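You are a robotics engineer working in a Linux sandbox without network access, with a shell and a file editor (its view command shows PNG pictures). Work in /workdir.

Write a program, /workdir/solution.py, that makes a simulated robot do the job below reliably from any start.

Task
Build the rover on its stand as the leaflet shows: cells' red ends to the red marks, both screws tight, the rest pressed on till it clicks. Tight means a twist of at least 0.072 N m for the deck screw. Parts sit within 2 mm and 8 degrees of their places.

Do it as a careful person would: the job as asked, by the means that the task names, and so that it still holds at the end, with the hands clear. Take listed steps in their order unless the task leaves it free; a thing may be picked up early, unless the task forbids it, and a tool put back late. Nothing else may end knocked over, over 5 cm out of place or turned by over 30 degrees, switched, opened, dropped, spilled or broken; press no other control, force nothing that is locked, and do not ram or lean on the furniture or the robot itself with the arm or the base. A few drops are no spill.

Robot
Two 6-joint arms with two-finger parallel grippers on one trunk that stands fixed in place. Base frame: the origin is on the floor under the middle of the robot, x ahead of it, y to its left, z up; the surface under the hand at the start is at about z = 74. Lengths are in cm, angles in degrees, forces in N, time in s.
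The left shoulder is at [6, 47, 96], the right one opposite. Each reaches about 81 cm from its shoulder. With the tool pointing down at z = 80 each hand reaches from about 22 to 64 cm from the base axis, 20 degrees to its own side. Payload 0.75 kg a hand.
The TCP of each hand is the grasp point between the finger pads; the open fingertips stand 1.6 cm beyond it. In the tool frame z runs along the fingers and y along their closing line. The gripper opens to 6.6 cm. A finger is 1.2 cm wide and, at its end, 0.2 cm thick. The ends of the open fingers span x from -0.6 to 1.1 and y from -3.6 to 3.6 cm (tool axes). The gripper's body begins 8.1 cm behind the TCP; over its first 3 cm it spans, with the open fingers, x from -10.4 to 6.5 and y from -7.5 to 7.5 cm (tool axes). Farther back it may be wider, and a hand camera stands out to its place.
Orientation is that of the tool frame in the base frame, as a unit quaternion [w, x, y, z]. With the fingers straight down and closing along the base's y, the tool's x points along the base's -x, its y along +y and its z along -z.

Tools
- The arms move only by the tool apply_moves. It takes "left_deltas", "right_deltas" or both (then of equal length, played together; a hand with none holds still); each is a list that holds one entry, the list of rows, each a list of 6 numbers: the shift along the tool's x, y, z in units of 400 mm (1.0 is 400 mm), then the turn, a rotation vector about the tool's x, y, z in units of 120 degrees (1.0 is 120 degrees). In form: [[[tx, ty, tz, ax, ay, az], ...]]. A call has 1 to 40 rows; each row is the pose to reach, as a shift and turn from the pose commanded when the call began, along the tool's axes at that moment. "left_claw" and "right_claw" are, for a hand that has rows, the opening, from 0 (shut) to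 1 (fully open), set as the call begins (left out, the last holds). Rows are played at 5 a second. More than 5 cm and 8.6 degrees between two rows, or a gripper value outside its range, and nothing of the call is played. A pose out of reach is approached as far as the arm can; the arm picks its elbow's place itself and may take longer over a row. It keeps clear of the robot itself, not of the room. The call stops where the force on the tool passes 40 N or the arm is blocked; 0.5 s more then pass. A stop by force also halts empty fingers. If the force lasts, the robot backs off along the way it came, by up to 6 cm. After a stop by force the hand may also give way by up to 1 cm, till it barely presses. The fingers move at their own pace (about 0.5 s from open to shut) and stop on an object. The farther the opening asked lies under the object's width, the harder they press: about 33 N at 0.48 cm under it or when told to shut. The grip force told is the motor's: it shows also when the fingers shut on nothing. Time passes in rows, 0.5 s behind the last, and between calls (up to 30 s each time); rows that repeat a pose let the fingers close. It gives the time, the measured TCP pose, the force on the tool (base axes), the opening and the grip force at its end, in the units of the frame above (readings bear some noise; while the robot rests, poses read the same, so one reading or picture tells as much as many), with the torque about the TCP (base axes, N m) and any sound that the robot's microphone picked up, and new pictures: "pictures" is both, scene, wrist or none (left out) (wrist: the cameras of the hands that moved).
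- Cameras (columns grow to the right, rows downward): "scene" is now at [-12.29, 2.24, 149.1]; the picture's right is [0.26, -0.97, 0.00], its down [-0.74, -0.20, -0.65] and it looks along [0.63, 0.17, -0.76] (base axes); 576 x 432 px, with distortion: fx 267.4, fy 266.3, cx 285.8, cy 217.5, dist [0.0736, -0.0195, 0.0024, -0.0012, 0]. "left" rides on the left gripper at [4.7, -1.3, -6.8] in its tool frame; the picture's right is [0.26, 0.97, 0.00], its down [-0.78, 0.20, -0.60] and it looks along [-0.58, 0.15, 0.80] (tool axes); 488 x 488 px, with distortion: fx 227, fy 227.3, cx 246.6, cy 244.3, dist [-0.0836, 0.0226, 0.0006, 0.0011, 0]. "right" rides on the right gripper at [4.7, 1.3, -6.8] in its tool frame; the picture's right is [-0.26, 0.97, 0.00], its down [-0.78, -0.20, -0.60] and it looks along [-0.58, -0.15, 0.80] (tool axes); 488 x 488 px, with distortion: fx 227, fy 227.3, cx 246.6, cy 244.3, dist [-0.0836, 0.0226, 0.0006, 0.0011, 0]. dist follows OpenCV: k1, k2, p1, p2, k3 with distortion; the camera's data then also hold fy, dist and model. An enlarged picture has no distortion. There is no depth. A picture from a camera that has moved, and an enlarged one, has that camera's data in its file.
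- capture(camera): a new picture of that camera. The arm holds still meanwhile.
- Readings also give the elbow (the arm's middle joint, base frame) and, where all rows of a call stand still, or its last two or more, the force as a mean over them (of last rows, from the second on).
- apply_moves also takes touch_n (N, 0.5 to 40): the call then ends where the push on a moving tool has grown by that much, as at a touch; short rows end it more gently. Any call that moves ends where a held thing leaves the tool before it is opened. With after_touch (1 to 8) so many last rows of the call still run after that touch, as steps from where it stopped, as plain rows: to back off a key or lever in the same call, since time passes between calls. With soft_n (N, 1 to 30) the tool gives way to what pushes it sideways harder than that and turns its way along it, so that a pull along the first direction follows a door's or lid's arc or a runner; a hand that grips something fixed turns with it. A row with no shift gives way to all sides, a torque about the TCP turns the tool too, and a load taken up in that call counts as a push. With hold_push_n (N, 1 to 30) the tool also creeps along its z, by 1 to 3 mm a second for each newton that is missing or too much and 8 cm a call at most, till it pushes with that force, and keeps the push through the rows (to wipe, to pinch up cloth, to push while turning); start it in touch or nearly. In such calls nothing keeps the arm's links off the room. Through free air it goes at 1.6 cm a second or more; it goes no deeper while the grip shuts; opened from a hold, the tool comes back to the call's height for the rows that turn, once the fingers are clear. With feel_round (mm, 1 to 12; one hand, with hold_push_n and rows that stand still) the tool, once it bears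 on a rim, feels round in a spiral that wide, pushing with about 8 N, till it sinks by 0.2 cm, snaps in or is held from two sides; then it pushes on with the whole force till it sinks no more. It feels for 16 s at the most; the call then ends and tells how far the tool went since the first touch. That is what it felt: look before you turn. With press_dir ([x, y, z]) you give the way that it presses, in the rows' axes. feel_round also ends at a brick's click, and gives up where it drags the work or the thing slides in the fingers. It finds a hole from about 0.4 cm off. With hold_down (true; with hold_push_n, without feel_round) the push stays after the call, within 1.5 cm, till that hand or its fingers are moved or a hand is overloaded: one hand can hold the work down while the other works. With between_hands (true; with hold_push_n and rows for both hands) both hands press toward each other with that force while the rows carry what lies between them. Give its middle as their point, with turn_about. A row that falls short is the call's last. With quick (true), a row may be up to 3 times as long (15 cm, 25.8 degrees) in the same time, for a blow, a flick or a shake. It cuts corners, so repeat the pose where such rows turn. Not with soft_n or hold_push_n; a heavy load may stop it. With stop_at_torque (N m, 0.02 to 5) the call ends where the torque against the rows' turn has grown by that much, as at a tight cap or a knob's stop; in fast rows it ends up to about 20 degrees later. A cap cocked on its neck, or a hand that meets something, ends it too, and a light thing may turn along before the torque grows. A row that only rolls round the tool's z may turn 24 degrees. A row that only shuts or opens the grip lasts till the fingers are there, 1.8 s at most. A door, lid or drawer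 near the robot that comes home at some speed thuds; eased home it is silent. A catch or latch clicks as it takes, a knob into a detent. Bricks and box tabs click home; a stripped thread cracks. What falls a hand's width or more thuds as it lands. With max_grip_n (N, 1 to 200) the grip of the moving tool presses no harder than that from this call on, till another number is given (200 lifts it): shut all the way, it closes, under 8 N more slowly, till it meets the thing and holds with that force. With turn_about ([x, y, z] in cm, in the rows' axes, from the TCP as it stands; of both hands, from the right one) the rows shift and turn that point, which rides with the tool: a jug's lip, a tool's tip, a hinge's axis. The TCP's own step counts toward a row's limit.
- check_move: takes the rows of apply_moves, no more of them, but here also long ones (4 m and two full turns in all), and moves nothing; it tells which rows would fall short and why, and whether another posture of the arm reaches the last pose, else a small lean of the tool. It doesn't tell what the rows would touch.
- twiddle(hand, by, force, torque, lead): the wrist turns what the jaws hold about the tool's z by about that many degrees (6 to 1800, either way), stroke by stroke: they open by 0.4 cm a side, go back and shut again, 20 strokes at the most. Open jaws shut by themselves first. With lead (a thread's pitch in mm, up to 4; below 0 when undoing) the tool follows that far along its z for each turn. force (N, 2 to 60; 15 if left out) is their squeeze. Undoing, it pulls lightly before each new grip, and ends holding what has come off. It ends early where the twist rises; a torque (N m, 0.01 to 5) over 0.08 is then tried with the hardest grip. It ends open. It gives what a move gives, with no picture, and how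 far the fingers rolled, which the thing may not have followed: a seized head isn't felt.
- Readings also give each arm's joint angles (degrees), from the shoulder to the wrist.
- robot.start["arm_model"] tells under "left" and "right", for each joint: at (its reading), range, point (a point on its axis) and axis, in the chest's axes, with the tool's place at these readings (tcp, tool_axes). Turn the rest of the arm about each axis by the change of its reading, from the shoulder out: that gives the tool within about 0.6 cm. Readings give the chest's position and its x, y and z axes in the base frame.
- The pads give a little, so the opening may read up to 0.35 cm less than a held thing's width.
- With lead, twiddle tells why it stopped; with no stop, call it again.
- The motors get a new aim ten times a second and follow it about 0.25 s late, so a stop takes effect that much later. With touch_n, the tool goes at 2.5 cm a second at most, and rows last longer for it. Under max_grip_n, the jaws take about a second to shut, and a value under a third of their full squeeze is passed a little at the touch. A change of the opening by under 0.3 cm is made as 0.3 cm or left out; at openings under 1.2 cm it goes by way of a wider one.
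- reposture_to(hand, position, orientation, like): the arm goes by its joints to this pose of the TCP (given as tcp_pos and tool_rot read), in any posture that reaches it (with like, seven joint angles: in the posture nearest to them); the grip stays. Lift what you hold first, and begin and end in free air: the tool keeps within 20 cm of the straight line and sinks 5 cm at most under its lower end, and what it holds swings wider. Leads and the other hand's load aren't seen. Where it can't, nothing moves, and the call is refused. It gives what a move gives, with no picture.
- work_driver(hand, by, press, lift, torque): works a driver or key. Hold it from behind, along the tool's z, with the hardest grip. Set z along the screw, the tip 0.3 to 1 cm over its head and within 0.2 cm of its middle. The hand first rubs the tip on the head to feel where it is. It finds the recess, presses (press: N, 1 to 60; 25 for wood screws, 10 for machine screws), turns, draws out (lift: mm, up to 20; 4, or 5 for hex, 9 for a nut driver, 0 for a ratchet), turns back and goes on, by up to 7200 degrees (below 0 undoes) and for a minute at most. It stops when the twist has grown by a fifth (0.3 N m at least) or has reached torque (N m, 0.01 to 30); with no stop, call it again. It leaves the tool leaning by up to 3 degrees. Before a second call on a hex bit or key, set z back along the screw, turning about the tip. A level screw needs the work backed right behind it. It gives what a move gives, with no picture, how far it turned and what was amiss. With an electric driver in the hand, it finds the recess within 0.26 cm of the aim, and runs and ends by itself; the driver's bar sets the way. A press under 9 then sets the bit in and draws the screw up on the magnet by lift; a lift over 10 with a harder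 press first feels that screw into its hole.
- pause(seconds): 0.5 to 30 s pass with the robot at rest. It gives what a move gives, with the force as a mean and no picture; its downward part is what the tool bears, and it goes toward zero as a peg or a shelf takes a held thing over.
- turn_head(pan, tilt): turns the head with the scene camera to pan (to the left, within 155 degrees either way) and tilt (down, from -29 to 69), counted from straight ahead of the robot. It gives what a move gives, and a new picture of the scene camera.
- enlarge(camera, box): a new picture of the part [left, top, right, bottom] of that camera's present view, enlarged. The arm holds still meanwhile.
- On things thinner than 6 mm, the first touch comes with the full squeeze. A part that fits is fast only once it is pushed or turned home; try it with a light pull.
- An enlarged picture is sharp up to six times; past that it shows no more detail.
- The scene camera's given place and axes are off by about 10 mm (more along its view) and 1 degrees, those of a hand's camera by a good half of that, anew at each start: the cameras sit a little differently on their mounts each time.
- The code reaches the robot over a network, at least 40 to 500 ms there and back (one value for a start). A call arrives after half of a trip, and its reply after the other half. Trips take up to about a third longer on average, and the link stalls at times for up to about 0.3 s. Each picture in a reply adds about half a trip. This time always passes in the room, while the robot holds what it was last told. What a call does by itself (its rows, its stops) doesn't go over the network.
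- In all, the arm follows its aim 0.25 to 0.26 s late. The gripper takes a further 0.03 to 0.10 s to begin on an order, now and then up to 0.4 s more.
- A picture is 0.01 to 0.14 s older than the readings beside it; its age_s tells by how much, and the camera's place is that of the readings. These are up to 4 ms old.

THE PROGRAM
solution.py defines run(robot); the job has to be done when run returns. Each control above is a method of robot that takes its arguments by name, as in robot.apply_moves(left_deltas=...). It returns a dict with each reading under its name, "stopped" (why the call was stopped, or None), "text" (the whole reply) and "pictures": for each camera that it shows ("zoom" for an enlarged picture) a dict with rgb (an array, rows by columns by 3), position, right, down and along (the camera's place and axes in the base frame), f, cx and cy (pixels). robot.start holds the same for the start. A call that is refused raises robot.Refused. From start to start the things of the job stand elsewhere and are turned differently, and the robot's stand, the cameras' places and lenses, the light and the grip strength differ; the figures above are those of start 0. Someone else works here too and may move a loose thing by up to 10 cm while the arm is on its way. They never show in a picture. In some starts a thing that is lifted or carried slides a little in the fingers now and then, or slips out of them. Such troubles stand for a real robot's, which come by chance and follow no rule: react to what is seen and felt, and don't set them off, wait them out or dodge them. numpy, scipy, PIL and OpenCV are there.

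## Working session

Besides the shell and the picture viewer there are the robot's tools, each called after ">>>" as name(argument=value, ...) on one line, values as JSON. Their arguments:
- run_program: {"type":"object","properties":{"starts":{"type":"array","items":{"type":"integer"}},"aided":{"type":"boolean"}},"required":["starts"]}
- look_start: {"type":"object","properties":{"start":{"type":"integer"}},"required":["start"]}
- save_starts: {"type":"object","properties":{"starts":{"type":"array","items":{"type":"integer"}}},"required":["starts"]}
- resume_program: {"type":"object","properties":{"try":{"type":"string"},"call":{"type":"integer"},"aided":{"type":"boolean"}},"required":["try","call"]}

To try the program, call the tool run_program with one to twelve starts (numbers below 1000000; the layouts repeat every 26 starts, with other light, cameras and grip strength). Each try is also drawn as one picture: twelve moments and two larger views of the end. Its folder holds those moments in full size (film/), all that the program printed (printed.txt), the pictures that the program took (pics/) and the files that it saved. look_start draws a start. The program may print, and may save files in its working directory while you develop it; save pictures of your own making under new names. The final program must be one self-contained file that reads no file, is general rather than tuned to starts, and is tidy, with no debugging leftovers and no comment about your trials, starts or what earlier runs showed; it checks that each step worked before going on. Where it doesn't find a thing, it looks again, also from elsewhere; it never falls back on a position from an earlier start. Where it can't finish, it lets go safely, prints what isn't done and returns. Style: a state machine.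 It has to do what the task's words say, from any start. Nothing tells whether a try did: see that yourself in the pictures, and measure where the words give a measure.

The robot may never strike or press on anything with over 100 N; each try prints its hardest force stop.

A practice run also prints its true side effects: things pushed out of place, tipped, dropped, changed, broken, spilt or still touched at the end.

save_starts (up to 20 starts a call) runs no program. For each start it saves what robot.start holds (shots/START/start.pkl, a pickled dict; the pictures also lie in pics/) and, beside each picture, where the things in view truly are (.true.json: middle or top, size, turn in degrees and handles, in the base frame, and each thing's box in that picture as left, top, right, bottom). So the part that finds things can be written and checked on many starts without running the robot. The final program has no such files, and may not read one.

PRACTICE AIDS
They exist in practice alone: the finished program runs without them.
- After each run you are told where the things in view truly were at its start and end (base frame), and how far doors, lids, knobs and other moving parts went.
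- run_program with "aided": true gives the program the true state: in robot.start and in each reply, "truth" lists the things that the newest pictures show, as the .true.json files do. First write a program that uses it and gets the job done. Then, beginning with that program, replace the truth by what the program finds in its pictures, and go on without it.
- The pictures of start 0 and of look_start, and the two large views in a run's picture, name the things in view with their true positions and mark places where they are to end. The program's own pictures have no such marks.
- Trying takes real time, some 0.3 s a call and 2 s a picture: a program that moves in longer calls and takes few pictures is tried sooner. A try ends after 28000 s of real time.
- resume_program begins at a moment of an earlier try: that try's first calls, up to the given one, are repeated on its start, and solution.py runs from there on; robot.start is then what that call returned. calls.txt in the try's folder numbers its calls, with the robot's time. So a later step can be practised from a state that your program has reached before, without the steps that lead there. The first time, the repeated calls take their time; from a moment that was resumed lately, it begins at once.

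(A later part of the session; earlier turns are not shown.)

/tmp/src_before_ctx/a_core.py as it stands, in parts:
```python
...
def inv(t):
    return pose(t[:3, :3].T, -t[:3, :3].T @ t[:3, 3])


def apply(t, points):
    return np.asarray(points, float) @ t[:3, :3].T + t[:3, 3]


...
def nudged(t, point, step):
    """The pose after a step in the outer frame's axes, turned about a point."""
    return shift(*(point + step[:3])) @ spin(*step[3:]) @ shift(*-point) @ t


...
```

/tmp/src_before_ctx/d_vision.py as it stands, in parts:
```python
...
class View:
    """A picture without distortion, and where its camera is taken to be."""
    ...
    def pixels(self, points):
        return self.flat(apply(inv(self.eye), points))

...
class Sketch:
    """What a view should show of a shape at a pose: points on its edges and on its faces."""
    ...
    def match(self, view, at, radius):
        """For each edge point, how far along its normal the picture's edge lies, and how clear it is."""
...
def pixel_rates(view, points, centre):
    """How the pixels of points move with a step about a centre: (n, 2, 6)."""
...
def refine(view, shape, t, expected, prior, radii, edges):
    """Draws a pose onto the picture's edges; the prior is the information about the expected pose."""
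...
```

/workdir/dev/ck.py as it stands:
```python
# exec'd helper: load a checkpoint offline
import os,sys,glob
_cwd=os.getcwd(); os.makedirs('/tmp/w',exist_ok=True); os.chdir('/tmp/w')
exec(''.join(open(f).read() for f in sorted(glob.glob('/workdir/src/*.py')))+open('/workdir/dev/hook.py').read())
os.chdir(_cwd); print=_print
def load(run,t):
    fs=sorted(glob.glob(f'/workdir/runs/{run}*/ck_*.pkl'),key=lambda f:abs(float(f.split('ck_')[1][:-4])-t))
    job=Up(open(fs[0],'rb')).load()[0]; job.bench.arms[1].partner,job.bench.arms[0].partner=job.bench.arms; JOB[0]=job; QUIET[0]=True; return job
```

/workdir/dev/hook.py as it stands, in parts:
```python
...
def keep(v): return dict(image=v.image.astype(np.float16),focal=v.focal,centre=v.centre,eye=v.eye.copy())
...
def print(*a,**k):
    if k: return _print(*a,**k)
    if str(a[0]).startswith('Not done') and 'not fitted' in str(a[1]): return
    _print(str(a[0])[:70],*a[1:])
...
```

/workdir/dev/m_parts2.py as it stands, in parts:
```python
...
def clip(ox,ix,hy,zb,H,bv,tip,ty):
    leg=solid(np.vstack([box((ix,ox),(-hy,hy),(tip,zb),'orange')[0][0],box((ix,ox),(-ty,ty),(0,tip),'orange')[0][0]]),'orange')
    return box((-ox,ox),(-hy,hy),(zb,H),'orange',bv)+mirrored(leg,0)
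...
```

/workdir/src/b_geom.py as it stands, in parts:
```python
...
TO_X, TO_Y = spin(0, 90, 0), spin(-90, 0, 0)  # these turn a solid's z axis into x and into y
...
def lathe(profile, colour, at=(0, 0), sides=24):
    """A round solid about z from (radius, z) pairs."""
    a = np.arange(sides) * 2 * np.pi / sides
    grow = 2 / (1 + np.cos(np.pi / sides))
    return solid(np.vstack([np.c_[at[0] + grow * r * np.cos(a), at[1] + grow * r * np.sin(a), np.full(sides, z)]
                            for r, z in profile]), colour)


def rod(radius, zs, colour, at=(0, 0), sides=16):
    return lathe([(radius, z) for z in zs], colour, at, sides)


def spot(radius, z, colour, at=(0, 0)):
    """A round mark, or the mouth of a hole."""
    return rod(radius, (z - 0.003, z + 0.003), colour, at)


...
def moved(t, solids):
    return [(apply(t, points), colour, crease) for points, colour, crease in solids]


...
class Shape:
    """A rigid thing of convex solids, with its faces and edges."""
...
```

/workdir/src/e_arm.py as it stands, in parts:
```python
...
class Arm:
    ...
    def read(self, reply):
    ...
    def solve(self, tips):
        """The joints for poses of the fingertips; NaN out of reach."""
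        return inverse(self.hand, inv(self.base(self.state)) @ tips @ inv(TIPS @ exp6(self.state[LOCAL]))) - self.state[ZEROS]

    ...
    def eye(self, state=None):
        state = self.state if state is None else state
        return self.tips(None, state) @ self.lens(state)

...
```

View /workdir/v/a.png

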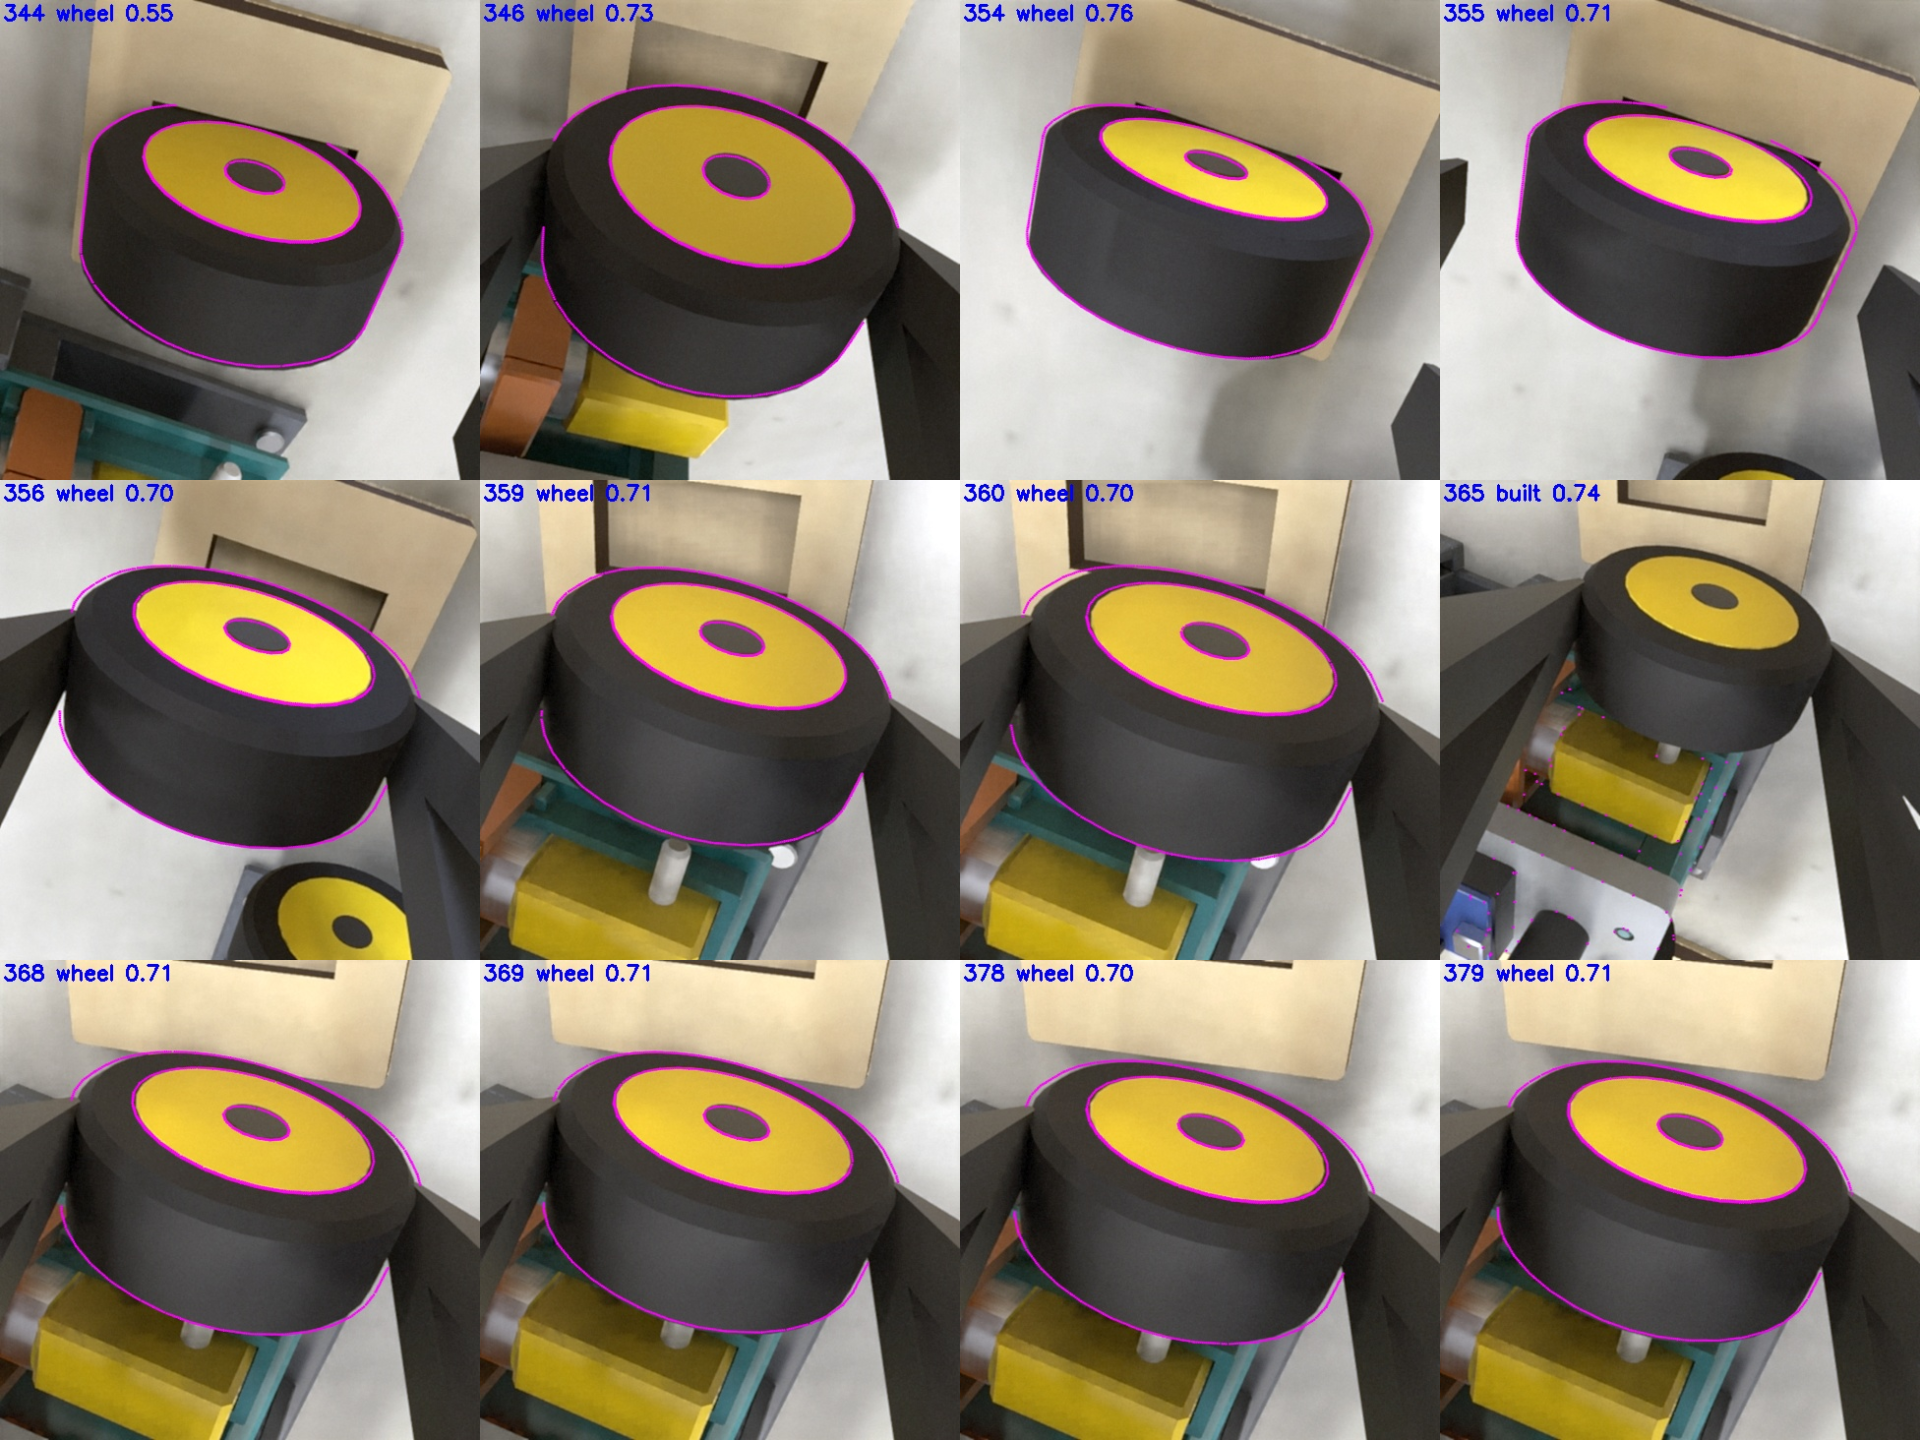

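```bash
cd /workdir; sed -n 150,276p src/d_vision.py; sed -n 1,52p dev/hook.py | cut -c1-220
```

```text
        return np.pad(np.float32(maps), ((0, 0), (margin, margin), (margin, margin)))


class Sketch:
    """What a view should show of a shape at a pose: points on its edges and on its faces."""

    def __init__(self, view, shape, t, edges=150, faces=200):
        local = inv(view.eye) @ t
        a, b = shape.points[shape.ends[:, 0]], shape.points[shape.ends[:, 1]]
        facing = np.einsum("ekj,ej->ek", shape.normals, inv(local)[:3, 3] - a) > 0
        drawn = (facing[:, 0] != facing[:, 1]) | (shape.sharp & facing[:, 0])
        a, b = a[drawn], b[drawn]
        pa, pb = apply(local, a), apply(local, b)
        ua, ub = view.flat(pa), view.flat(pb)
        length = np.linalg.norm(ub - ua, axis=1) * (np.minimum(pa[:, 2], pb[:, 2]) > 1) + 1e-6
        length = np.minimum(length, view.size.max())
        total = np.cumsum(length)
        marks = np.arange(1, max(total[-1], 2), max(2.0, total[-1] / (2.5 * edges)))
        k = np.minimum(np.searchsorted(total, marks), len(total) - 1)
        points = b[k] + (a[k] - b[k]) * ((total[k] - marks) / length[k])[:, None]
        seen = apply(local, points)
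        at, normal = view.flat(seen), unit((ub - ua)[k])[:, ::-1] * [1, -1]
        corners = np.clip(view.flat(apply(local, shape.points)), 0, view.size - 1)
        low, high = corners.min(0), corners.max(0)
        spots = low + (high - low) * (np.arange(faces)[:, None] * [0.754878, 0.569840] % 1)
        n = len(at)
        near, _, colour, face = cast([(shape, local)],
                                     view.rays(np.vstack([at, at - 1.2 * normal, at + 1.2 * normal, spots])))
        depth, sides, across = near[:3 * n].reshape(3, n), colour[n:3 * n].reshape(2, n), face[n:3 * n].reshape(2, n, 3)
        real = (depth[0] * (seen[:, 2] - 0.03) < 1) & (sides.max(0) >= 0) & (
            (sides[0] != sides[1]) | ((across[0] * across[1]).sum(1) < 0.85)
            | (abs(depth[1] - depth[2]) * seen[:, 2] ** 2 > 0.25 + 4 * seen[:, 2] / view.focal))
        front, behind = view.covering(at)
        keep = real & view.within(at, 3) & (front * (seen[:, 2] - 0.25) < 1)
        keep &= (sides.min(0) >= 0) | (behind != BLACK) | (sides.max(0) != BLACK)
        flip = sides[0] < 0
        normal[flip], sides[:, flip] = -normal[flip], sides[::-1, flip]
        self.share = keep.sum() / max(real.sum(), 1)
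        self.points, self.at, self.normal = points[keep], at[keep], normal[keep]
        self.inner, self.outer, self.behind = sides[0, keep], sides[1, keep], behind[keep]
        keep = (colour[3 * n:] >= 0) & (view.covering(spots)[0] < near[3 * n:])
        self.spots, self.colours = spots[keep], colour[3 * n:][keep]
        weights = np.bincount(self.colours)[self.colours] ** -0.5
        self.weights = weights / max(weights.sum(), 1e-9)

    def slide(self, windows):
        """The best score, and its shift, as the sketch slides over the windows of a view's layers."""
        if len(self.at) < 8 or len(self.spots) < 4:
            return -9.0, np.zeros(2)
        radius = windows.shape[-1] // 2
        rim = (self.outer < 0) & (self.behind != self.inner) & (self.inner != SHINY)
        way = np.round(np.arctan2(self.normal[:, 1], self.normal[:, 0]) / np.pi * DIRECTIONS).astype(int) % DIRECTIONS
        at = np.round(np.vstack([self.at, self.spots, (self.at + 2.5 * self.normal)[rim]])).astype(int)
        layer = np.r_[len(COLOURS) + way, self.colours, self.inner[rim]]
        weight = np.r_[np.full(len(way), 1 / len(way)), self.weights, np.full(rim.sum(), -0.6 / max(rim.sum(), 1))]
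        at = np.clip(at, 0, np.array(windows.shape[2:0:-1]) - 1)
        score = np.tensordot(np.float32(weight), windows[layer, at[:, 1], at[:, 0]], 1)
        best = np.unravel_index(score.argmax(), score.shape)
        return float(score[best]), np.array(best[::-1], float) - radius

    def match(self, view, at, radius):
        """For each edge point, how far along its normal the picture's edge lies, and how clear it is."""
        steps = np.arange(-radius - 3, radius + 3.01, 0.5)
        line = at[:, None] + self.normal[:, None] * steps[:, None]
        side = 1.2 * self.normal[:, None, ::-1] * [1, -1]
        profile = sum(cv2.remap(view.smooth, np.float32(line + k * side), None, cv2.INTER_CUBIC,
                                borderMode=cv2.BORDER_REPLICATE) for k in (-1, 0, 1)) / 3
        slope = np.linalg.norm(profile[:, 2:] - profile[:, :-2], axis=2)[:, 4:-4]
        hsv = tones(profile ** 2 - 0.05)
        inner, outer = (likeness(hsv, np.maximum(c, 0)[:, None]) for c in (self.inner, self.outer))
        lead = inner - outer * (self.outer >= 0)[:, None]
        agree = np.where((self.inner == self.outer)[:, None], np.minimum(inner[:, 2:-10], inner[:, 10:-2]),
                         ramp(lead[:, 2:-10] - lead[:, 10:-2]))
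        peak = (slope[:, 1:-1] >= slope[:, :-2]) & (slope[:, 1:-1] >= slope[:, 2:])
        score = peak * np.minimum(slope[:, 1:-1], 0.08) ** 0.7 * (0.4 + agree) * np.exp(-(steps[6:-6] / radius) ** 2)
        k, rows = score.argmax(1), np.arange(len(at))
        before, top, after = (slope[rows, k + d] for d in range(3))
        offset = steps[6:-6][k] + 0.25 * np.clip((before - after) / np.minimum(before - 2 * top + after, -1e-6), -1, 1)
        return offset, ramp((top - 0.008) / 0.03) * (score.max(1) > 0)


class Fit:
    """A pose found in a view, with a score from 0 to 1 and the information about a step at the shape's centre."""

    def __init__(self, t, score, on_edges, surprise, information, share):
        self.pose, self.score, self.on_edges, self.surprise = t, score - surprise, on_edges, surprise
        self.information, self.share = information, share


def pixel_rates(view, points, centre):
    """How the pixels of points move with a step about a centre: (n, 2, 6)."""
    seen = apply(inv(view.eye), points)
    out = np.zeros((len(seen), 2, 3))
    out[:, 0, 0] = out[:, 1, 1] = 1
    out[:, :, 2] = -seen[:, :2] / seen[:, 2:]
    out = (out * (view.focal / seen[:, 2, None, None])) @ view.eye[:3, :3].T
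    return np.concatenate([out, np.radians(np.cross((points - centre)[:, None], out))], axis=2)


def refine(view, shape, t, expected, prior, radii, edges):
    """Draws a pose onto the picture's edges; the prior is the information about the expected pose."""
    for radius in radii:
        sketch = Sketch(view, shape, t, edges)
        if len(sketch.at) < 10 or not len(sketch.spots):
            return None
        for _ in range(4):
            centre, points = apply(t, shape.centre), apply(t, sketch.points)
            offset, clear = sketch.match(view, view.pixels(points), radius)
            slopes = np.einsum("nk,nkj->nj", sketch.normal, pixel_rates(view, points, centre))
            pull, step = prior @ step_to(t, expected, shape.centre), np.zeros(6)
            for width in (radius, radius / 1.5, radius / 2, radius / 2):
                weight = clear / (1 + ((offset - slopes @ step) / width) ** 2) ** 2 * 3 / radius
                information = slopes.T @ (slopes * weight[:, None])
                step = np.linalg.solve(information + prior, slopes.T @ (weight * offset) + pull)
            t = nudged(t, centre, step)
            if np.std(slopes @ step) < 0.06:
                break
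    counts = np.where(sketch.inner == sketch.outer, 0.4, 1.0)
    on_edges = np.average(np.sqrt(clear) * np.exp(-((offset - slopes @ step) / 1.2) ** 2), weights=counts)
    in_colour = sketch.weights @ view.shows(sketch.spots, sketch.colours)
    rim = (sketch.outer < 0) & (sketch.behind < 0) & (sketch.inner != SHINY)
    beyond = (sketch.at + (2 + 0.2 * view.scale(centre)) * sketch.normal)[rim]
    spill = view.shows(beyond, sketch.inner[rim]).sum() / (rim.sum() + 10)
    away = step_to(t, expected, shape.centre)
    return Fit(t, np.sqrt(on_edges * in_colour) - 0.5 * spill, on_edges, 0.006 * away @ prior @ away, information / 10, sketch.share)


# ---- development only
import pickle,time,os,traceback,re
np.set_printoptions(suppress=True,precision=2,linewidth=200)
os.makedirs('o',exist_ok=True); NOTE=open('notes.txt','w'); T0=time.time(); NPIC=[0]; NOW=[0.]; CALLS=[0]
def note(*a): print(*a,file=NOTE,flush=True)
def show(v,g=.8): return np.ascontiguousarray((np.clip(v.image/1.15,0,1)**g*255).astype(np.uint8)[...,::-1])
def keep(v): return dict(image=v.image.astype(np.float16),focal=v.focal,centre=v.centre,eye=v.eye.copy())
def name_of(shape): return next((k for k,s in SHAPES.items() if s is shape),'fingers' if len(shape.planes)==2 else 'built')
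_locate=locate; QUIET=[True]
def locate(view,shape,guesses,reach,spread,others=(),tries=3,sampled=False):
    t0=time.time(); f=_locate(view,shape,guesses,reach,spread,others,tries,sampled)
    if view.size.max()<1000 and not QUIET[0]:
        NPIC[0]+=1; n=NPIC[0]; im=show(view); t=f.pose if f else guesses[0]
        view.cover(others); s=Sketch(view,shape,t,500)
        for u in s.at: cv2.circle(im,tuple(np.round(u*8).astype(int)),5,(255,0,255),-1,cv2.LINE_AA,3)
        txt=f'{n} {name_of(shape)} {f.score if f else -1:.2f}'; cv2.putText(im,txt,(3,20),0,.7,(255,0,0),2); cv2.imwrite(f'o/{n:04d}.jpg',im)
        note('   #'+txt,f'sh{f.share if f else 0:.2f}',step_to(guesses[0],t,shape.centre),f'n{len(guesses)} r{reach:.1f} {time.time()-t0:.1f}s')
        pickle.dump(dict(jpg=cv2.imencode('.jpg',(np.clip(view.image/1.5,0,1)*255).astype(np.uint8),[1,97])[1],focal=view.focal,centre=view.centre,eye=view.eye,shape=name_of(shape),
            guesses=np.array(guesses),reach=reach,spread=spread,pose=t,others=[(name_of(s),p) for s,p in others],opening=[a.opening for a in JOB[0].bench.arms],done=len(JOB[0].bench.fitted),rover=JOB[0].bench.rover),open
    return f
_read=Arm.read; LAST={}
def read(self,reply): NOW[0]=reply['time_s']; LAST.clear(); LAST.update(reply); _read(self,reply)
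Arm.read=read
JOB=[None]
def traced(name):
    f=getattr(Job,name)
    @functools.wraps(f)
    def g(self,*a):
        if name=='choose': checkpoint(self)
        JOB[0]=self; QUIET[0]=name=='survey'; p=self.plan
        note(f'{name} t{NOW[0]:.0f} w{time.time()-T0:.0f}',self.todo[0].kind if self.todo else '',*([p.arm.hand,f'cost {p.cost:.1f} direct {p.direct} {p.part.kind} tilt {angle_between((p.part.pose@p.pick)[:3,2],-EZ):.0f}
        try: return f(self,*a)
        except Exception as e:
            note('  !!',repr(e))
            if not isinstance(e,Trouble): traceback.print_exc()
            raise
    setattr(Job,name,g)
for _n in 'survey calibrate choose hunt pick carry set_down insert watch mend check poke take_driver lay_driver drive return_driver recover reseat finish abandon'.split():
    if hasattr(Job,_n): traced(_n)
def report(job,force,goal=None):
    b,p=job.bench,job.plan; a=job.arm; R=b.rover; goal=p.goal if goal is None else goal; sh=SHAPES['bit' if a.load is b.driver else p.part.kind]; F=np.array(LAST[a.hand+'_wrist_force']); text=a.heard
    loc=lambda t,g:np.r_[R[:3,:3].T@step_to(g,t,sh.centre)[:3],R[:3,:3].T@step_to(g,t,sh.centre)[3:]]; I=lambda v:v.round().astype(int)
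    if not a.load: note(f' P {force}',I(100*R[:3,:3].T@(a.tips()-job.poking)[:3,3]),'F',I(F),'g',a.opening,LAST[a.hand+'_gripper_force'],text); return
    t=a.tips()@a.held(); m=loc(t,goal); note(f' R {force}: m',I(m[:3]*100),f'{norm(m[3:]):.1f}','F',I(F),'g',a.opening,LAST[a.hand+'_gripper_force'],text,f'#{NPIC[0]}')
SEEN=[0,'feel',26]
_play=Arm.play; TQ=open('torque.txt','w')
def play(self,aims,opening=None,**o):
    t=_play(self,aims,opening,**o); h=self.hand
    print(HANDS.index(h),*np.r_[inverse(h,self.aim),self.joints,LAST[h+'_wrist_force'],LAST[h+'_torque']].round(3),file=TQ,flush=True); return t
Arm.play=play

import sys,types,glob,io
```

```bash
cd /workdir; cat > dev/t90.py <<'EOF'
exec(open('/workdir/dev/ck.py').read())
import pickle,re
from scipy.optimize import minimize
data=[]
for run in sorted(glob.glob('/workdir/runs/06[1-7]_start*')):
    if not os.path.exists(run+'/notes.txt'): continue
    txt=open(run+'/notes.txt').read()
    ms=[(int(n),float(s),nn) for n,s,nn in re.findall(r'#(\d+) wheel (\S+) sh.*? (n\d+ r\S+)',txt)]
    ms=[m for m in ms if m[1]>0.55 and m[2] in('n1 r0.8','n7 r0.9')][:5]
    for n,s,nn in ms:
        d=pickle.load(open(f'{run}/o/{n:04d}.pkl','rb'))
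        im=cv2.imdecode(d['jpg'],1); v=View(im.astype(np.float32)/170,d['focal'],d['centre'],d['eye'])
        data.append((run[-11:],n,s,v,d['pose']))
print(len(data))
def wheel(a=0.17,b=0.17,W=1.86,rd=1.79,h=0.02,rs=0.49,a2=None,b2=None):
    a2=a if a2 is None else a2; b2=b if b2 is None else b2
    tyre = lathe([(2.6-a2, 0), (2.6, b2), (2.6, W-b), (2.6-a, W)], "black", sides=40)
    return Shape(moved(TO_X, tyre + rod(0.605, (-0.52, 0), "yellow") + spot(0.28, -0.52, "black")
                 + rod(rd, (W, W+h), "yellow", sides=32) + spot(rs, W+h, "grey")))
prior=np.linalg.inv(np.diag(np.square([1,1,1,10,10,10])))
def ev(sh,some):
    out=[]
    for run,n,s,v,t in some:
        f=refine(v,sh,t,t,prior,(6,3,1.5),400); out.append(f.on_edges if f else 0)
    return np.array(out)
if __name__=='__main__':
    some=data[::2]
    for kw in [{},dict(a=.25,b=.25),dict(a=.33,b=.33),dict(a=.4,b=.4),dict(a=.33,b=.17),dict(a=.17,b=.33),dict(a=.33,b=.33,W=2.0),dict(a=.33,b=.33,W=1.95,rd=1.82)]:
        o=ev(wheel(**kw),some); print(kw,o.mean().round(3),o.round(2))
    print([d[0][-3:]+':'+str(d[1]) for d in some])
EOF
time python3 dev/t90.py; python3 - <<'EOF'
import pickle,cv2,numpy as np
ims=[]
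for run,n in (('067_start70',356),('067_start70',354),('067_start70',346)):
    d=pickle.load(open(f'/workdir/runs/{run}/o/{n:04d}.pkl','rb')); im=cv2.imdecode(d['jpg'],1)[...,::-1].astype(np.float32)/170
    ims.append(cv2.resize((np.clip(im*2.2,0,1)**0.7*255).astype(np.uint8),(660,660),interpolation=cv2.INTER_CUBIC))
cv2.imwrite('/workdir/v/a.png',np.hstack(ims))
EOF
```

```text
34Traceback (most recent call last):
  File "/workdir/dev/t90.py", line 29, in <module>
    o=ev(wheel(**kw),some); print(kw,o.mean().round(3),o.round(2))
  File "/workdir/dev/t90.py", line 24, in ev
    f=refine(v,sh,t,t,prior,(6,3,1.5),400); out.append(f.on_edges if f else 0)
  File "<string>", line 809, in refine
  File "<string>", line 739, in __init__
  File "<string>", line 678, in covering
AttributeError: 'View' object has no attribute 'stride'

real	0m0.672s
user	0m0.784s
sys	0m0.102s
```

View /workdir/v/a.png

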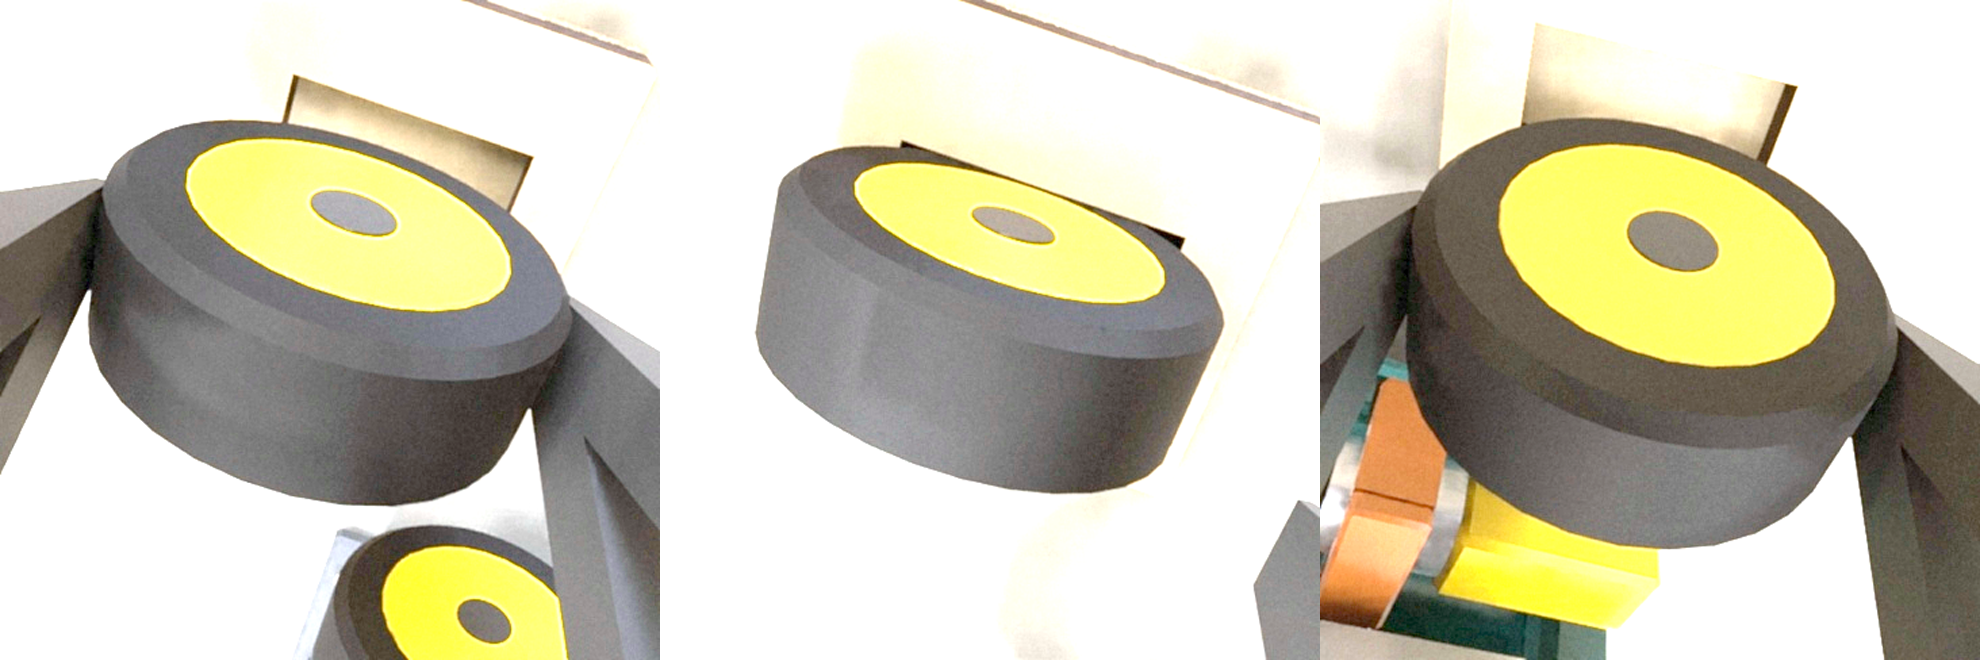

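```bash
cd /workdir; sed -i 's/        data.append((run\[-11:\],n,s,v,d\[.pose.\]))/        v.cover([]); data.append((run[-11:],n,s,v,d["pose"]))/' dev/t90.py; time python3 dev/t90.py; for r in runs/05[5-9]* runs/06*; do echo -n "$r: "; awk '/^[a-z_]* t[0-9]/{k=$4} k=="wheel" && / R aim/{print $(NF-2)}' $r/notes.txt 2>/dev/null| uniq | tr '\n' ' '; echo; done | grep ": ."
```

```text
34
{} 0.653 [0.73 0.7  0.74 0.71 0.64 0.52 0.6  0.56 0.66 0.6  0.64 0.54 0.54 0.73 0.71 0.76 0.73]
{'a': 0.25, 'b': 0.25} 0.638 [0.66 0.66 0.62 0.72 0.65 0.53 0.58 0.53 0.73 0.55 0.62 0.53 0.59 0.57 0.73 0.84 0.73]
{'a': 0.33, 'b': 0.33} 0.617 [0.59 0.53 0.69 0.76 0.58 0.51 0.7  0.62 0.79 0.51 0.48 0.46 0.56 0.49 0.79 0.78 0.65]
{'a': 0.4, 'b': 0.4} 0.587 [0.53 0.54 0.76 0.67 0.51 0.44 0.65 0.57 0.77 0.49 0.52 0.44 0.56 0.54 0.77 0.66 0.59]
{'a': 0.33, 'b': 0.17} 0.558 [0.56 0.52 0.59 0.66 0.62 0.35 0.47 0.38 0.7  0.49 0.6  0.45 0.58 0.64 0.66 0.67 0.53]
{'a': 0.17, 'b': 0.33} 0.631 [0.7  0.7  0.74 0.68 0.71 0.71 0.55 0.47 0.72 0.54 0.55 0.51 0.53 0.61 0.69 0.67 0.65]
{'a': 0.33, 'b': 0.33, 'W': 2.0} 0.556 [0.53 0.57 0.59 0.59 0.5  0.49 0.76 0.63 0.59 0.59 0.48 0.52 0.53 0.47 0.62 0.45 0.53]
{'a': 0.33, 'b': 0.33, 'W': 1.95, 'rd': 1.82} 0.575 [0.63 0.58 0.59 0.64 0.46 0.53 0.69 0.74 0.68 0.51 0.44 0.43 0.48 0.42 0.64 0.68 0.63]
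['t25:56', 't25:60', 't25:341', 't72:53', 't73:307', 't73:309', 't56:52', 't56:59', 't56:385', 't64:54', 't70:346', 't70:354', 't74:291', 't74:293', 't74:298', 't95:334', 't95:336']
runs/057_start18: 5.09 5.02 5.0 
runs/057_start19: 5.06 5.08 
runs/060_start22: 5.11 5.07 
runs/060_start23: 5.05 5.1 
runs/061_start25: 5.08 
runs/066_start73: 5.05 
runs/067_start56: 1.69 
runs/067_start70: 5.09 4.99 
runs/067_start74: 5.07 
runs/067_start95: 1.71 
real	0m7.889s
user	0m15.038s
sys	0m0.111s
```

```bash
cd /workdir; cat > dev/t91.py <<'EOF'
src=open('/workdir/dev/t90.py').read().split("if __name__")[0]; exec(src)
names=['a','b','W','rd','h','rs','a2']; x0=np.array([.17,.17,1.86,1.79,.02,.49,.17])
def mk(x): return wheel(**dict(zip(names,x)),b2=x[6])
def gn(views,x):
    poses=[d[4] for d in views]
    for radius in (8,6,4,3,2,2,1.5,1.5):
        sh=mk(x); A=np.diag(1/np.square([.3,.3,.3,.3,.1,.2,.3])); g=A@(x0-x); keep=[]
        dsh=[mk(x+0.01*e) for e in np.eye(len(x))]
        for d,t in zip(views,poses):
            v=d[3]; s=Sketch(v,sh,t,500); pts=apply(t,s.points)
            off,clear=s.match(v,v.pixels(pts),radius)
            Jp=np.einsum("nk,nkj->nj",s.normal,pixel_rates(v,pts,apply(t,sh.centre)))
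            near=cdist(s.points,sh.points).argmin(1)
            Js=np.array([((v.pixels(apply(t,s.points+(q.points-sh.points)[near]))-v.pixels(pts))*s.normal).sum(1)/0.01 for q in dsh]).T
            w=clear/(1+(off/radius)**2)**2
            H=Jp.T@(Jp*w[:,None])+prior; B=Jp.T@(Js*w[:,None]); r=Jp.T@(w*off)
            A+=Js.T@(Js*w[:,None])-B.T@np.linalg.solve(H,B); g+=Js.T@(w*off)-B.T@np.linalg.solve(H,r); keep.append((H,B,r))
        dx=np.linalg.solve(A,g); x=x+dx; x[4]=max(x[4],0.005)
        poses=[nudged(t,apply(t,sh.centre),np.linalg.solve(H,r-B@dx)) for t,(H,B,r) in zip(poses,keep)]
    return x,np.array([refine(d[3],mk(x),t,t,prior,(1.5,),400).on_edges for d,t in zip(views,poses)])
np.set_printoptions(precision=3)
for run in sorted({d[0] for d in data}):
    views=[d for d in data if d[0]==run]; x,o=gn(views,x0.copy()); print(run,x,o.round(2),[d[1] for d in views])
x,o=gn(data,x0.copy()); print(names,x,o.mean())
EOF
time python3 dev/t91.py
```

```text
34
061_start25 [0.22  0.207 1.804 1.805 0.006 0.339 0.001] [0.86 0.83 0.88 0.87 0.93] [56, 57, 60, 61, 341]
066_start72 [0.126 0.156 1.811 1.79  0.02  0.49  0.182] [0.83 0.88] [52, 53]
066_start73 [0.153 0.175 1.812 1.79  0.02  0.49  0.154] [0.87 0.79 0.69 0.61 0.87] [306, 307, 308, 309, 314]
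067_start56 [0.213 0.216 1.829 1.79  0.02  0.49  0.12 ] [0.76 0.81 0.77 0.77 0.81] [52, 53, 59, 60, 385]
067_start64 [ 0.226  0.207  1.802  1.802  0.005  0.334 -0.002] [0.86 0.86] [53, 54]
067_start70 [0.227 0.212 1.803 1.797 0.005 0.478 0.001] [0.81 0.87 0.88 0.83 0.84] [345, 346, 348, 354, 355]
067_start74 [0.213 0.208 1.806 1.791 0.005 0.486 0.001] [0.85 0.82 0.89 0.88 0.91] [291, 292, 293, 294, 298]
067_start95 [0.164 0.173 1.814 1.79  0.02  0.49  0.084] [0.86 0.87 0.83 0.79 0.72] [333, 334, 335, 336, 342]
['a', 'b', 'W', 'rd', 'h', 'rs', 'a2'] [0.213 0.206 1.802 1.795 0.007 0.483 0.001] 0.8527048551457261
real	0m8.264s
user	0m15.554s
sys	0m0.219s
```

```bash
cd /workdir; python3 - <<'EOF'
import re,glob,collections,numpy as np
S=collections.defaultdict(list); D=collections.defaultdict(list)
for f in glob.glob('runs/06*/notes.txt')+glob.glob('runs/05[5-9]*/notes.txt'):
    st=''
    for l in open(f):
        m=re.match(r'(\w+) t\d+',l)
        if m: st=m.group(1)
        m=re.match(r'   #\d+ ([a-z ]+?) (-?\d\.\d\d) sh(\S+) \[(.*)\] (n\d+)',l)
        if m and m.group(5)=='n7' and st in('carry','drive','insert'): S[m.group(1),st].append(float(m.group(2)))
for k,v in sorted(S.items()): print(k,len(v),np.percentile(v,[10,25,50,75]).round(2))
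# tries per insertion
T=collections.defaultdict(list)
for f in glob.glob('runs/06*/notes.txt')+glob.glob('runs/05[5-9]*/notes.txt'):
    cur=None
    for l in open(f):
        m=re.match(r'(\w+) t\d+ w\d+ ?(.*)',l)
        if m and m.group(1)=='pick': cur=None
        if m and m.group(1)=='insert' and cur is None: cur=[0]; T[m.group(2).strip()].append(cur)
        if m and m.group(1) in('take_driver',): cur=None
        if ' R aim' in l and cur is not None: cur[0]+=1
for k,v in T.items(): print(k,len(v),sorted(collections.Counter(c[0] for c in v).items()))
EOF
```

```text
('antenna', 'carry') 30 [0.73 0.81 0.88 0.91]
('bit', 'drive') 102 [0.   0.8  0.88 0.91]
('built', 'drive') 151 [0.67 0.73 0.77 0.81]
('built', 'insert') 820 [0.66 0.73 0.78 0.82]
('bumper', 'carry') 40 [0.77 0.79 0.88 0.93]
('cell', 'carry') 76 [0.84 0.88 0.9  0.93]
('clip', 'carry') 117 [0.86 0.88 0.9  0.92]
('controller', 'carry') 25 [0.76 0.78 0.8  0.82]
('deck', 'carry') 39 [0.8  0.86 0.88 0.9 ]
('driver', 'drive') 52 [0.82 0.86 0.9  0.92]
('green dome', 'carry') 28 [0.76 0.77 0.84 0.86]
('motor', 'carry') 99 [0.57 0.66 0.75 0.81]
('red dome', 'carry') 25 [0.76 0.8  0.87 0.89]
('screw', 'carry') 100 [0.25 0.55 0.66 0.86]
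('shield', 'carry') 23 [0.75 0.79 0.81 0.84]
('sonar', 'carry') 32 [0.69 0.75 0.8  0.84]
('wheel', 'carry') 39 [0.71 0.75 0.81 0.86]
motor 48 [(0, 1), (1, 46), (2, 1)]
clip 38 [(1, 37), (2, 1)]
cell 37 [(1, 37)]
bumper 17 [(1, 17)]
deck 17 [(1, 17)]
screw 33 [(0, 4), (1, 24), (3, 1), (4, 2), (5, 2)]
controller 12 [(1, 12)]
shield 11 [(1, 10), (3, 1)]
sonar 11 [(1, 11)]
antenna 11 [(1, 7), (2, 1), (3, 3)]
red dome 10 [(1, 9), (2, 1)]
green dome 10 [(1, 7), (2, 2), (3, 1)]
wheel 19 [(1, 14), (2, 2), (3, 1), (8, 1), (9, 1)]
```

```bash
cd /workdir; sed -n 8,108p src/c_shapes.py; sed -n 120,212p src/c_shapes.py
```

```text
BORNE = np.array([(0, -1, 4.5), (0, 1, 1.3), (1, 0, 5.4), (-1, 0, 5.4)])  # the edges within which the stand bears the chassis
SCREW_HOLES, SCREW_RISE = ((-1.8, -6.2), (1.1, 6.7)), 0.47  # how far a screw stands out before it is driven


def peg(radius, zs, colour, at):
    return lathe([(radius, zs[0]), (radius, zs[1] - 0.12), (radius - 0.1, zs[1])], colour, at, 12)


def chassis_solids():
    side = frame((3.6, 3.975), 0.957, 3.165, 0.305, 0.745, "teal") + peg(0.295, (0, 0.9), "teal", (4.2, -6.4))
    for x, y in itertools.product((2.17, 5.03), (1.42, 2.98)):
        side += box((x - 0.165, x + 0.165), (y - 0.1, y + 0.1), (0, 0.58), "teal")
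    out = prism(rounded(5.39, 7.49, 0.15) + [0, 0.29], (-0.3, 0), "teal") + mirrored(side, 0)
    for sign, y in ((-1, -1.0), (1, -4.1)):
        out += frame((0, y), 3.343, 0.946, 0.256, 0.795, "black")
        out += box((sign * 3.7, sign * 5.2), (y - 0.7, y + 0.7), (0, 0.01), "red")
    for x, y in SCREW_HOLES:
        out += mirrored(box((x - 0.545, x + 0.545), (y - 0.545, y + 0.545), (0, 3.2), "teal"), 0)
        out += spot(0.422, 3.2, "yellow", (x, y)) + spot(0.228, 3.203, "black", (x, y))
        out += peg(0.25, (3.2, 4.0), "teal", (-x, y))
    return out


def motor_solids():
    def can(radius, flat, ys, colour):
        a = np.linspace(-1, 1, 7) * np.arcsin(flat / radius)
        return solid([(radius * np.sin(k), y, s * radius * np.cos(k)) for y in ys for k in a for s in (1, -1)], colour, 30)

    return (box((-0.935, 0.935), (-0.635, 3.08), (-1.125, 1.125), "yellow", 0.155)
            + can(1.12, 0.91, (-2.74, -0.635), "shiny") + can(1.02, 0.75, (-3.08, -2.74), "black")
            + moved(shift(0, 1.975, 0) @ TO_X, peg(0.27, (0.935, 2.32), "table", (0, 0))))


def clip_solids():
    leg = solid([(x, s * y, z) for x in (1.29, 1.7) for s in (1, -1) for y, z in ((0.5, 0), (0.6, 0.2), (0.6, 2.28))],
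                "orange")
    return box((-1.7, 1.7), (-0.6, 0.6), (2.28, 2.7), "orange", 0.08) + mirrored(leg, 0)


def cell_solids():
    def drum(z0, z1, colour):
        return lathe([(0.805, z0), (0.925, z0 + 0.12), (0.925, z1 - 0.12), (0.805, z1)], colour)

    return moved(TO_X, drum(-3.24, 2.48, "sky") + drum(2.48, 3.24, "red") + spot(0.4, 3.26, "shiny"))


def bumper_solids():
    block = box((3.5, 4.9), (-1.1, 0.7), (0, 1.25), "black", 0.04) + spot(0.32, 1.25, "black", (4.2, 0))
    return box((-5.37, 5.37), (-1.585, -0.96), (0, 1.6), "black", 0.15) + mirrored(block, 0)


def deck_solids():
    out = prism(rounded(2.895, 7.3, 0.42) + [0, 0.3], (-0.8, 0), "grey") + peg(0.25, (0, 0.8), "grey", (0, 5.08))
    for hole in SCREW_HOLES:
        out += mirrored(spot(0.262, 0, "black", hole), 0)
    for x, colour in ((2.0, "red"), (-2.0, "green")):
        out += spot(0.795, 0, colour, (x, -3.1)) + peg(0.24, (0, 0.7), "grey", (x, -3.1))
    for half, y, top in ((0.59, 2.9, 0.6), (0.59, -1.1, 0.6), (0.79, -4.9, 0.7)):
        out += box((-half, half), (y - 0.15, y + 0.15), (0, top), "grey", 0.05)
    return out


def screw_solids(colour):
    return (lathe([(0.45, 0), (0.45, 0.28), (0.42, 0.365), (0.36, 0.42)], colour, sides=16)
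            + lathe([(0.16, -1.29), (0.245, -1.19), (0.245, 0)], colour, sides=12))


def controller_solids():
    return (box((-1.9, 1.9), (-2.8, 2.8), (0, 1.0), "black") + box((-1.87, 1.87), (-2.77, 2.77), (1.0, 1.04), "navy")
            + box((-0.47, 0.47), (2.08, 2.85), (1.04, 1.42), "shiny")
            + box((-0.51, 0.51), (-0.6, 0.42), (1.04, 1.17), "black"))


def shield_solids():
    return (mirrored(box((1.155, 1.7), (-1.71, 1.71), (0, 0.85), "black"), 0)
            + box((-1.7, 1.7), (-1.76, 1.76), (0.85, 0.97), "red")
            + mirrored(box((-1.0, 1.0), (1.0, 1.71), (0.97, 1.7), "green", 0.07), 1)
            + box((-0.7, 0.7), (-0.7, 0.7), (0.97, 1.8), "black", 0.07))


def sonar_solids():
    eye = moved(shift(1.31, 0, 2.12) @ TO_Y, rod(0.8, (-0.82, -0.02), "shiny"))
    return (box((-1.39, 1.39), (-0.59, 0.59), (0, 1.05), "orange") + box((-0.85, 0.85), (-0.2, 0.2), (-0.003, 0), "black")
            + box((-2.25, 2.25), (-0.02, 0.29), (1.05, 3.12), "navy") + mirrored(eye, 0))


def dome_solids(colour):
    return lathe([(0.65, 0), (0.65, 1.48), (0.51, 2.0)], colour)


def antenna_solids():
    return (lathe([(0.785, 0), (0.785, 1.6), (0.287, 2.215)], "black")
            + lathe([(0.287, 2.215), (0.216, 5.8), (0.09, 6.0)], "black", sides=12))


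def wheel_solids():
    tyre = lathe([(2.43, 0), (2.6, 0.17), (2.6, 1.69), (2.43, 1.86)], "black", sides=40)
    return moved(TO_X, tyre + rod(0.605, (-0.52, 0), "yellow") + spot(0.28, -0.52, "black")
                 + rod(1.79, (1.86, 1.88), "yellow", sides=32) + spot(0.49, 1.88, "grey"))


            + box((-0.43, 0.43), (-3.08, 0), (9.84, 10.73), "red", 0.1)
            + box((-0.43, 0.43), (0, 2.08), (9.84, 10.73), "green", 0.1))


def stand_solids():
    """The stand's foot and the posts that fence the chassis in."""
    def post(xs, ys):
        return box(xs, ys, (-2.5, 0), "steel")

    return (box((-4.93, 4.93), (-8.07, 8.77), (-2.8, -2.5), "steel") + post((-1, 1), (-7.68, -7.28)) + post((-1, 1), (7.9, 8.3))
            + mirrored(post((5.45, 5.85), (-4.5, -2.9)) + post((5.45, 5.85), (-0.3, 1.3)), 0))


def leaflet_solids():
    """The board with the leaflet's grid and its darkest pictures, from the middle of its front edge."""
    def printed(outline, colour):
        return prism(outline, (0, 0.02), colour)

    out = box((-21, 21), (0, 29.7), (-0.5, 0), "table") + box((-21, 21), (-0.3, 0), (-0.5, 0), "black")
    for y in (0.8, 9.5, 18.1, 26.8):
        out += box((-20, 20), (y - 0.04, y + 0.04), (0, 0.02), "table")
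    for x in (-20, -12, -4, 4, 12, 20):
        out += box((x - 0.04, x + 0.04), (9.5 if x > 0 else 0.8, 26.8), (0, 0.02), "table")
    out += printed([(-19.7, 20.9), (-16, 23.5), (-12.4, 21.2), (-15.7, 19)], "teal")
    out += printed([(5.7, 22.4), (7.1, 23.8), (10.2, 22.6), (9, 20.8)], "sky")
    return moved(shift(0, 0, 0.3) @ spin(60.5, 0, 0), out) + box((-21, 21), (1, 15), (0, 0.4), "table")


def finger_solids(opening):
    """The fingers in the frame of their tips: first their ends, then their roots."""
    def section(back, grow=0.0):
        return [(x, opening / 2 + y, -back) for x in (-0.5 - 0.365 * back - grow, 0.5 + 0.195 * back + grow)
                for y in (0.103 * back, 0.143 + 0.448 * back + grow)]

    root = solid(section(4.0, 0.05) + section(7.0, 0.2) + [(x, y, -9.7) for x, y, _ in section(5.5)], "black")
    return mirrored(solid(section(0) + section(4.2), "black", 30), 1), mirrored(root, 1)


SOLIDS = {"chassis": chassis_solids(), "motor": motor_solids(), "clip": clip_solids(), "cell": cell_solids(),
          "bumper": bumper_solids(), "deck": deck_solids(),
          "screw": screw_solids("glitter"),
          "plain screw": screw_solids("shiny") + spot(0.36, 0.42, "table") + spot(0.29, 0.423, "steel"),
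          "controller": controller_solids(), "shield": shield_solids(), "sonar": sonar_solids(),
          "red dome": dome_solids("red"), "green dome": dome_solids("green"), "antenna": antenna_solids(),
          "wheel": wheel_solids(), "bit": bit_solids(), "handle": handle_solids(), "driver": bit_solids() + handle_solids(),
          "stand": stand_solids(), "leaflet": leaflet_solids(),
          "holder": box((-5.28, 5.28), (-3.5, 3.5), (0, 7.07), "wood") + spot(0.5, 7.07, "black"),
          "platform": box((-30, 14.5), (-75, 75), (74, 84), "black"), "turret": rod(7, (-12, -1), "black")}
IN_HOLDER = shift(0, 0, 0.7)
SOLIDS["driver in holder"] = SOLIDS["holder"] + moved(IN_HOLDER, SOLIDS["driver"])
SHAPES = {name: Shape(solids) for name, solids in SOLIDS.items()}


def resting(kind, down, raised=0.0):
    """The pose of a part that lies on the face nearest to a direction, with its centre over the origin."""
    shape = SHAPES[kind]
    faces = ConvexHull(shape.points).equations
    face = faces[(faces[:, :3] @ unit(down)).argmax()]
    t = pose(Rotation.align_vectors([-EZ], [face[:3]])[0].as_matrix())
    return shift(*-apply(t, shape.centre)[:2], raised - face[3]) @ t


# For each kind of part: the colour to look for, and how it can lie. First come the ways in which the kit is laid out.
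LOOKS = {"motor": ("yellow", [-EZ, EZ], [-EX, EY]), "clip": ("orange", [EY], [-EZ, EZ, EX]), "cell": ("sky", [-EZ], []),
         "bumper": ("black", [-EZ], [(0, 0.2, 1), -EY, EY]), "deck": ("grey", [-EZ], []),
         "screw": ("glitter", [(0, 1, -0.2)], [EZ, -EZ]), "controller": ("navy", [-EZ], [EZ, EX, -EX]),
         "shield": ("green", [-EZ], [EZ, EX]), "sonar": ("navy", [(0, -1, -0.08)], [-EZ, (0, 1, 0.15)]),
         "red dome": ("red", [EY], [-EZ]), "green dome": ("green", [EY], [-EZ]), "antenna": ("black", [EY], [-EZ]),
         "wheel": ("black", [-EZ], [EX, (-1, 0, -0.25)])}
TABLE_RESTS = {kind: [(resting(kind, down), 0.0 if k < len(usual) else 0.5) for k, down in enumerate(usual + rare)]
               for kind, (_, usual, rare) in LOOKS.items()}
PROPPED = {"wheel": [resting("wheel", -EZ, 0.4)], "deck": [resting("deck", -EZ, 1.2)]}
USUAL_RESTS = {kind: [t for t, risk in rests if not risk] + PROPPED.get(kind, []) for kind, rests in TABLE_RESTS.items()}
RESTS = {kind: USUAL_RESTS[kind] + [t for t, risk in rests if risk] for kind, rests in TABLE_RESTS.items()}
RESTS["holder"], RESTS["driver"], PROPPED["driver"] = [np.eye(4)], [IN_HOLDER], [IN_HOLDER]
ROUND = {"cell": EX, "wheel": EX, "screw": EZ, "antenna": EZ, "red dome": EZ, "green dome": EZ}  # about these axes
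KIT = {"deck": 1, "wheel": 2, "motor": 2, "cell": 2, "controller": 1, "sonar": 1, "shield": 1, "clip": 2, "red dome": 1,
       "green dome": 1, "bumper": 1, "antenna": 1, "screw": 2}


def untwisted(kind, t, like):
    """The pose of a part that looks the same as a given one and is nearest to another."""
    axis = ROUND.get(kind, 0 * EZ)
    return t @ spin(*axis * (rotvec(inv(t) @ like) @ axis))


def laid(kind, t):
    """The pose nearest to a given one in which a part rests on the table."""
    middle = SHAPES[kind].centre
    x, y, z = apply(t, middle)
    rest = min(RESTS[kind], key=lambda r: angle_between(r[2, :3], t[2, :3]) + abs(apply(r, middle)[2] + TABLE_TOP - z))
    m = t[:3, :3] @ rest[:3, :3].T
    return shift(x, y, TABLE_TOP) @ spin(0, 0, np.degrees(np.arctan2(m[1, 0] - m[0, 1], m[0, 0] + m[1, 1]))) @ rest
```

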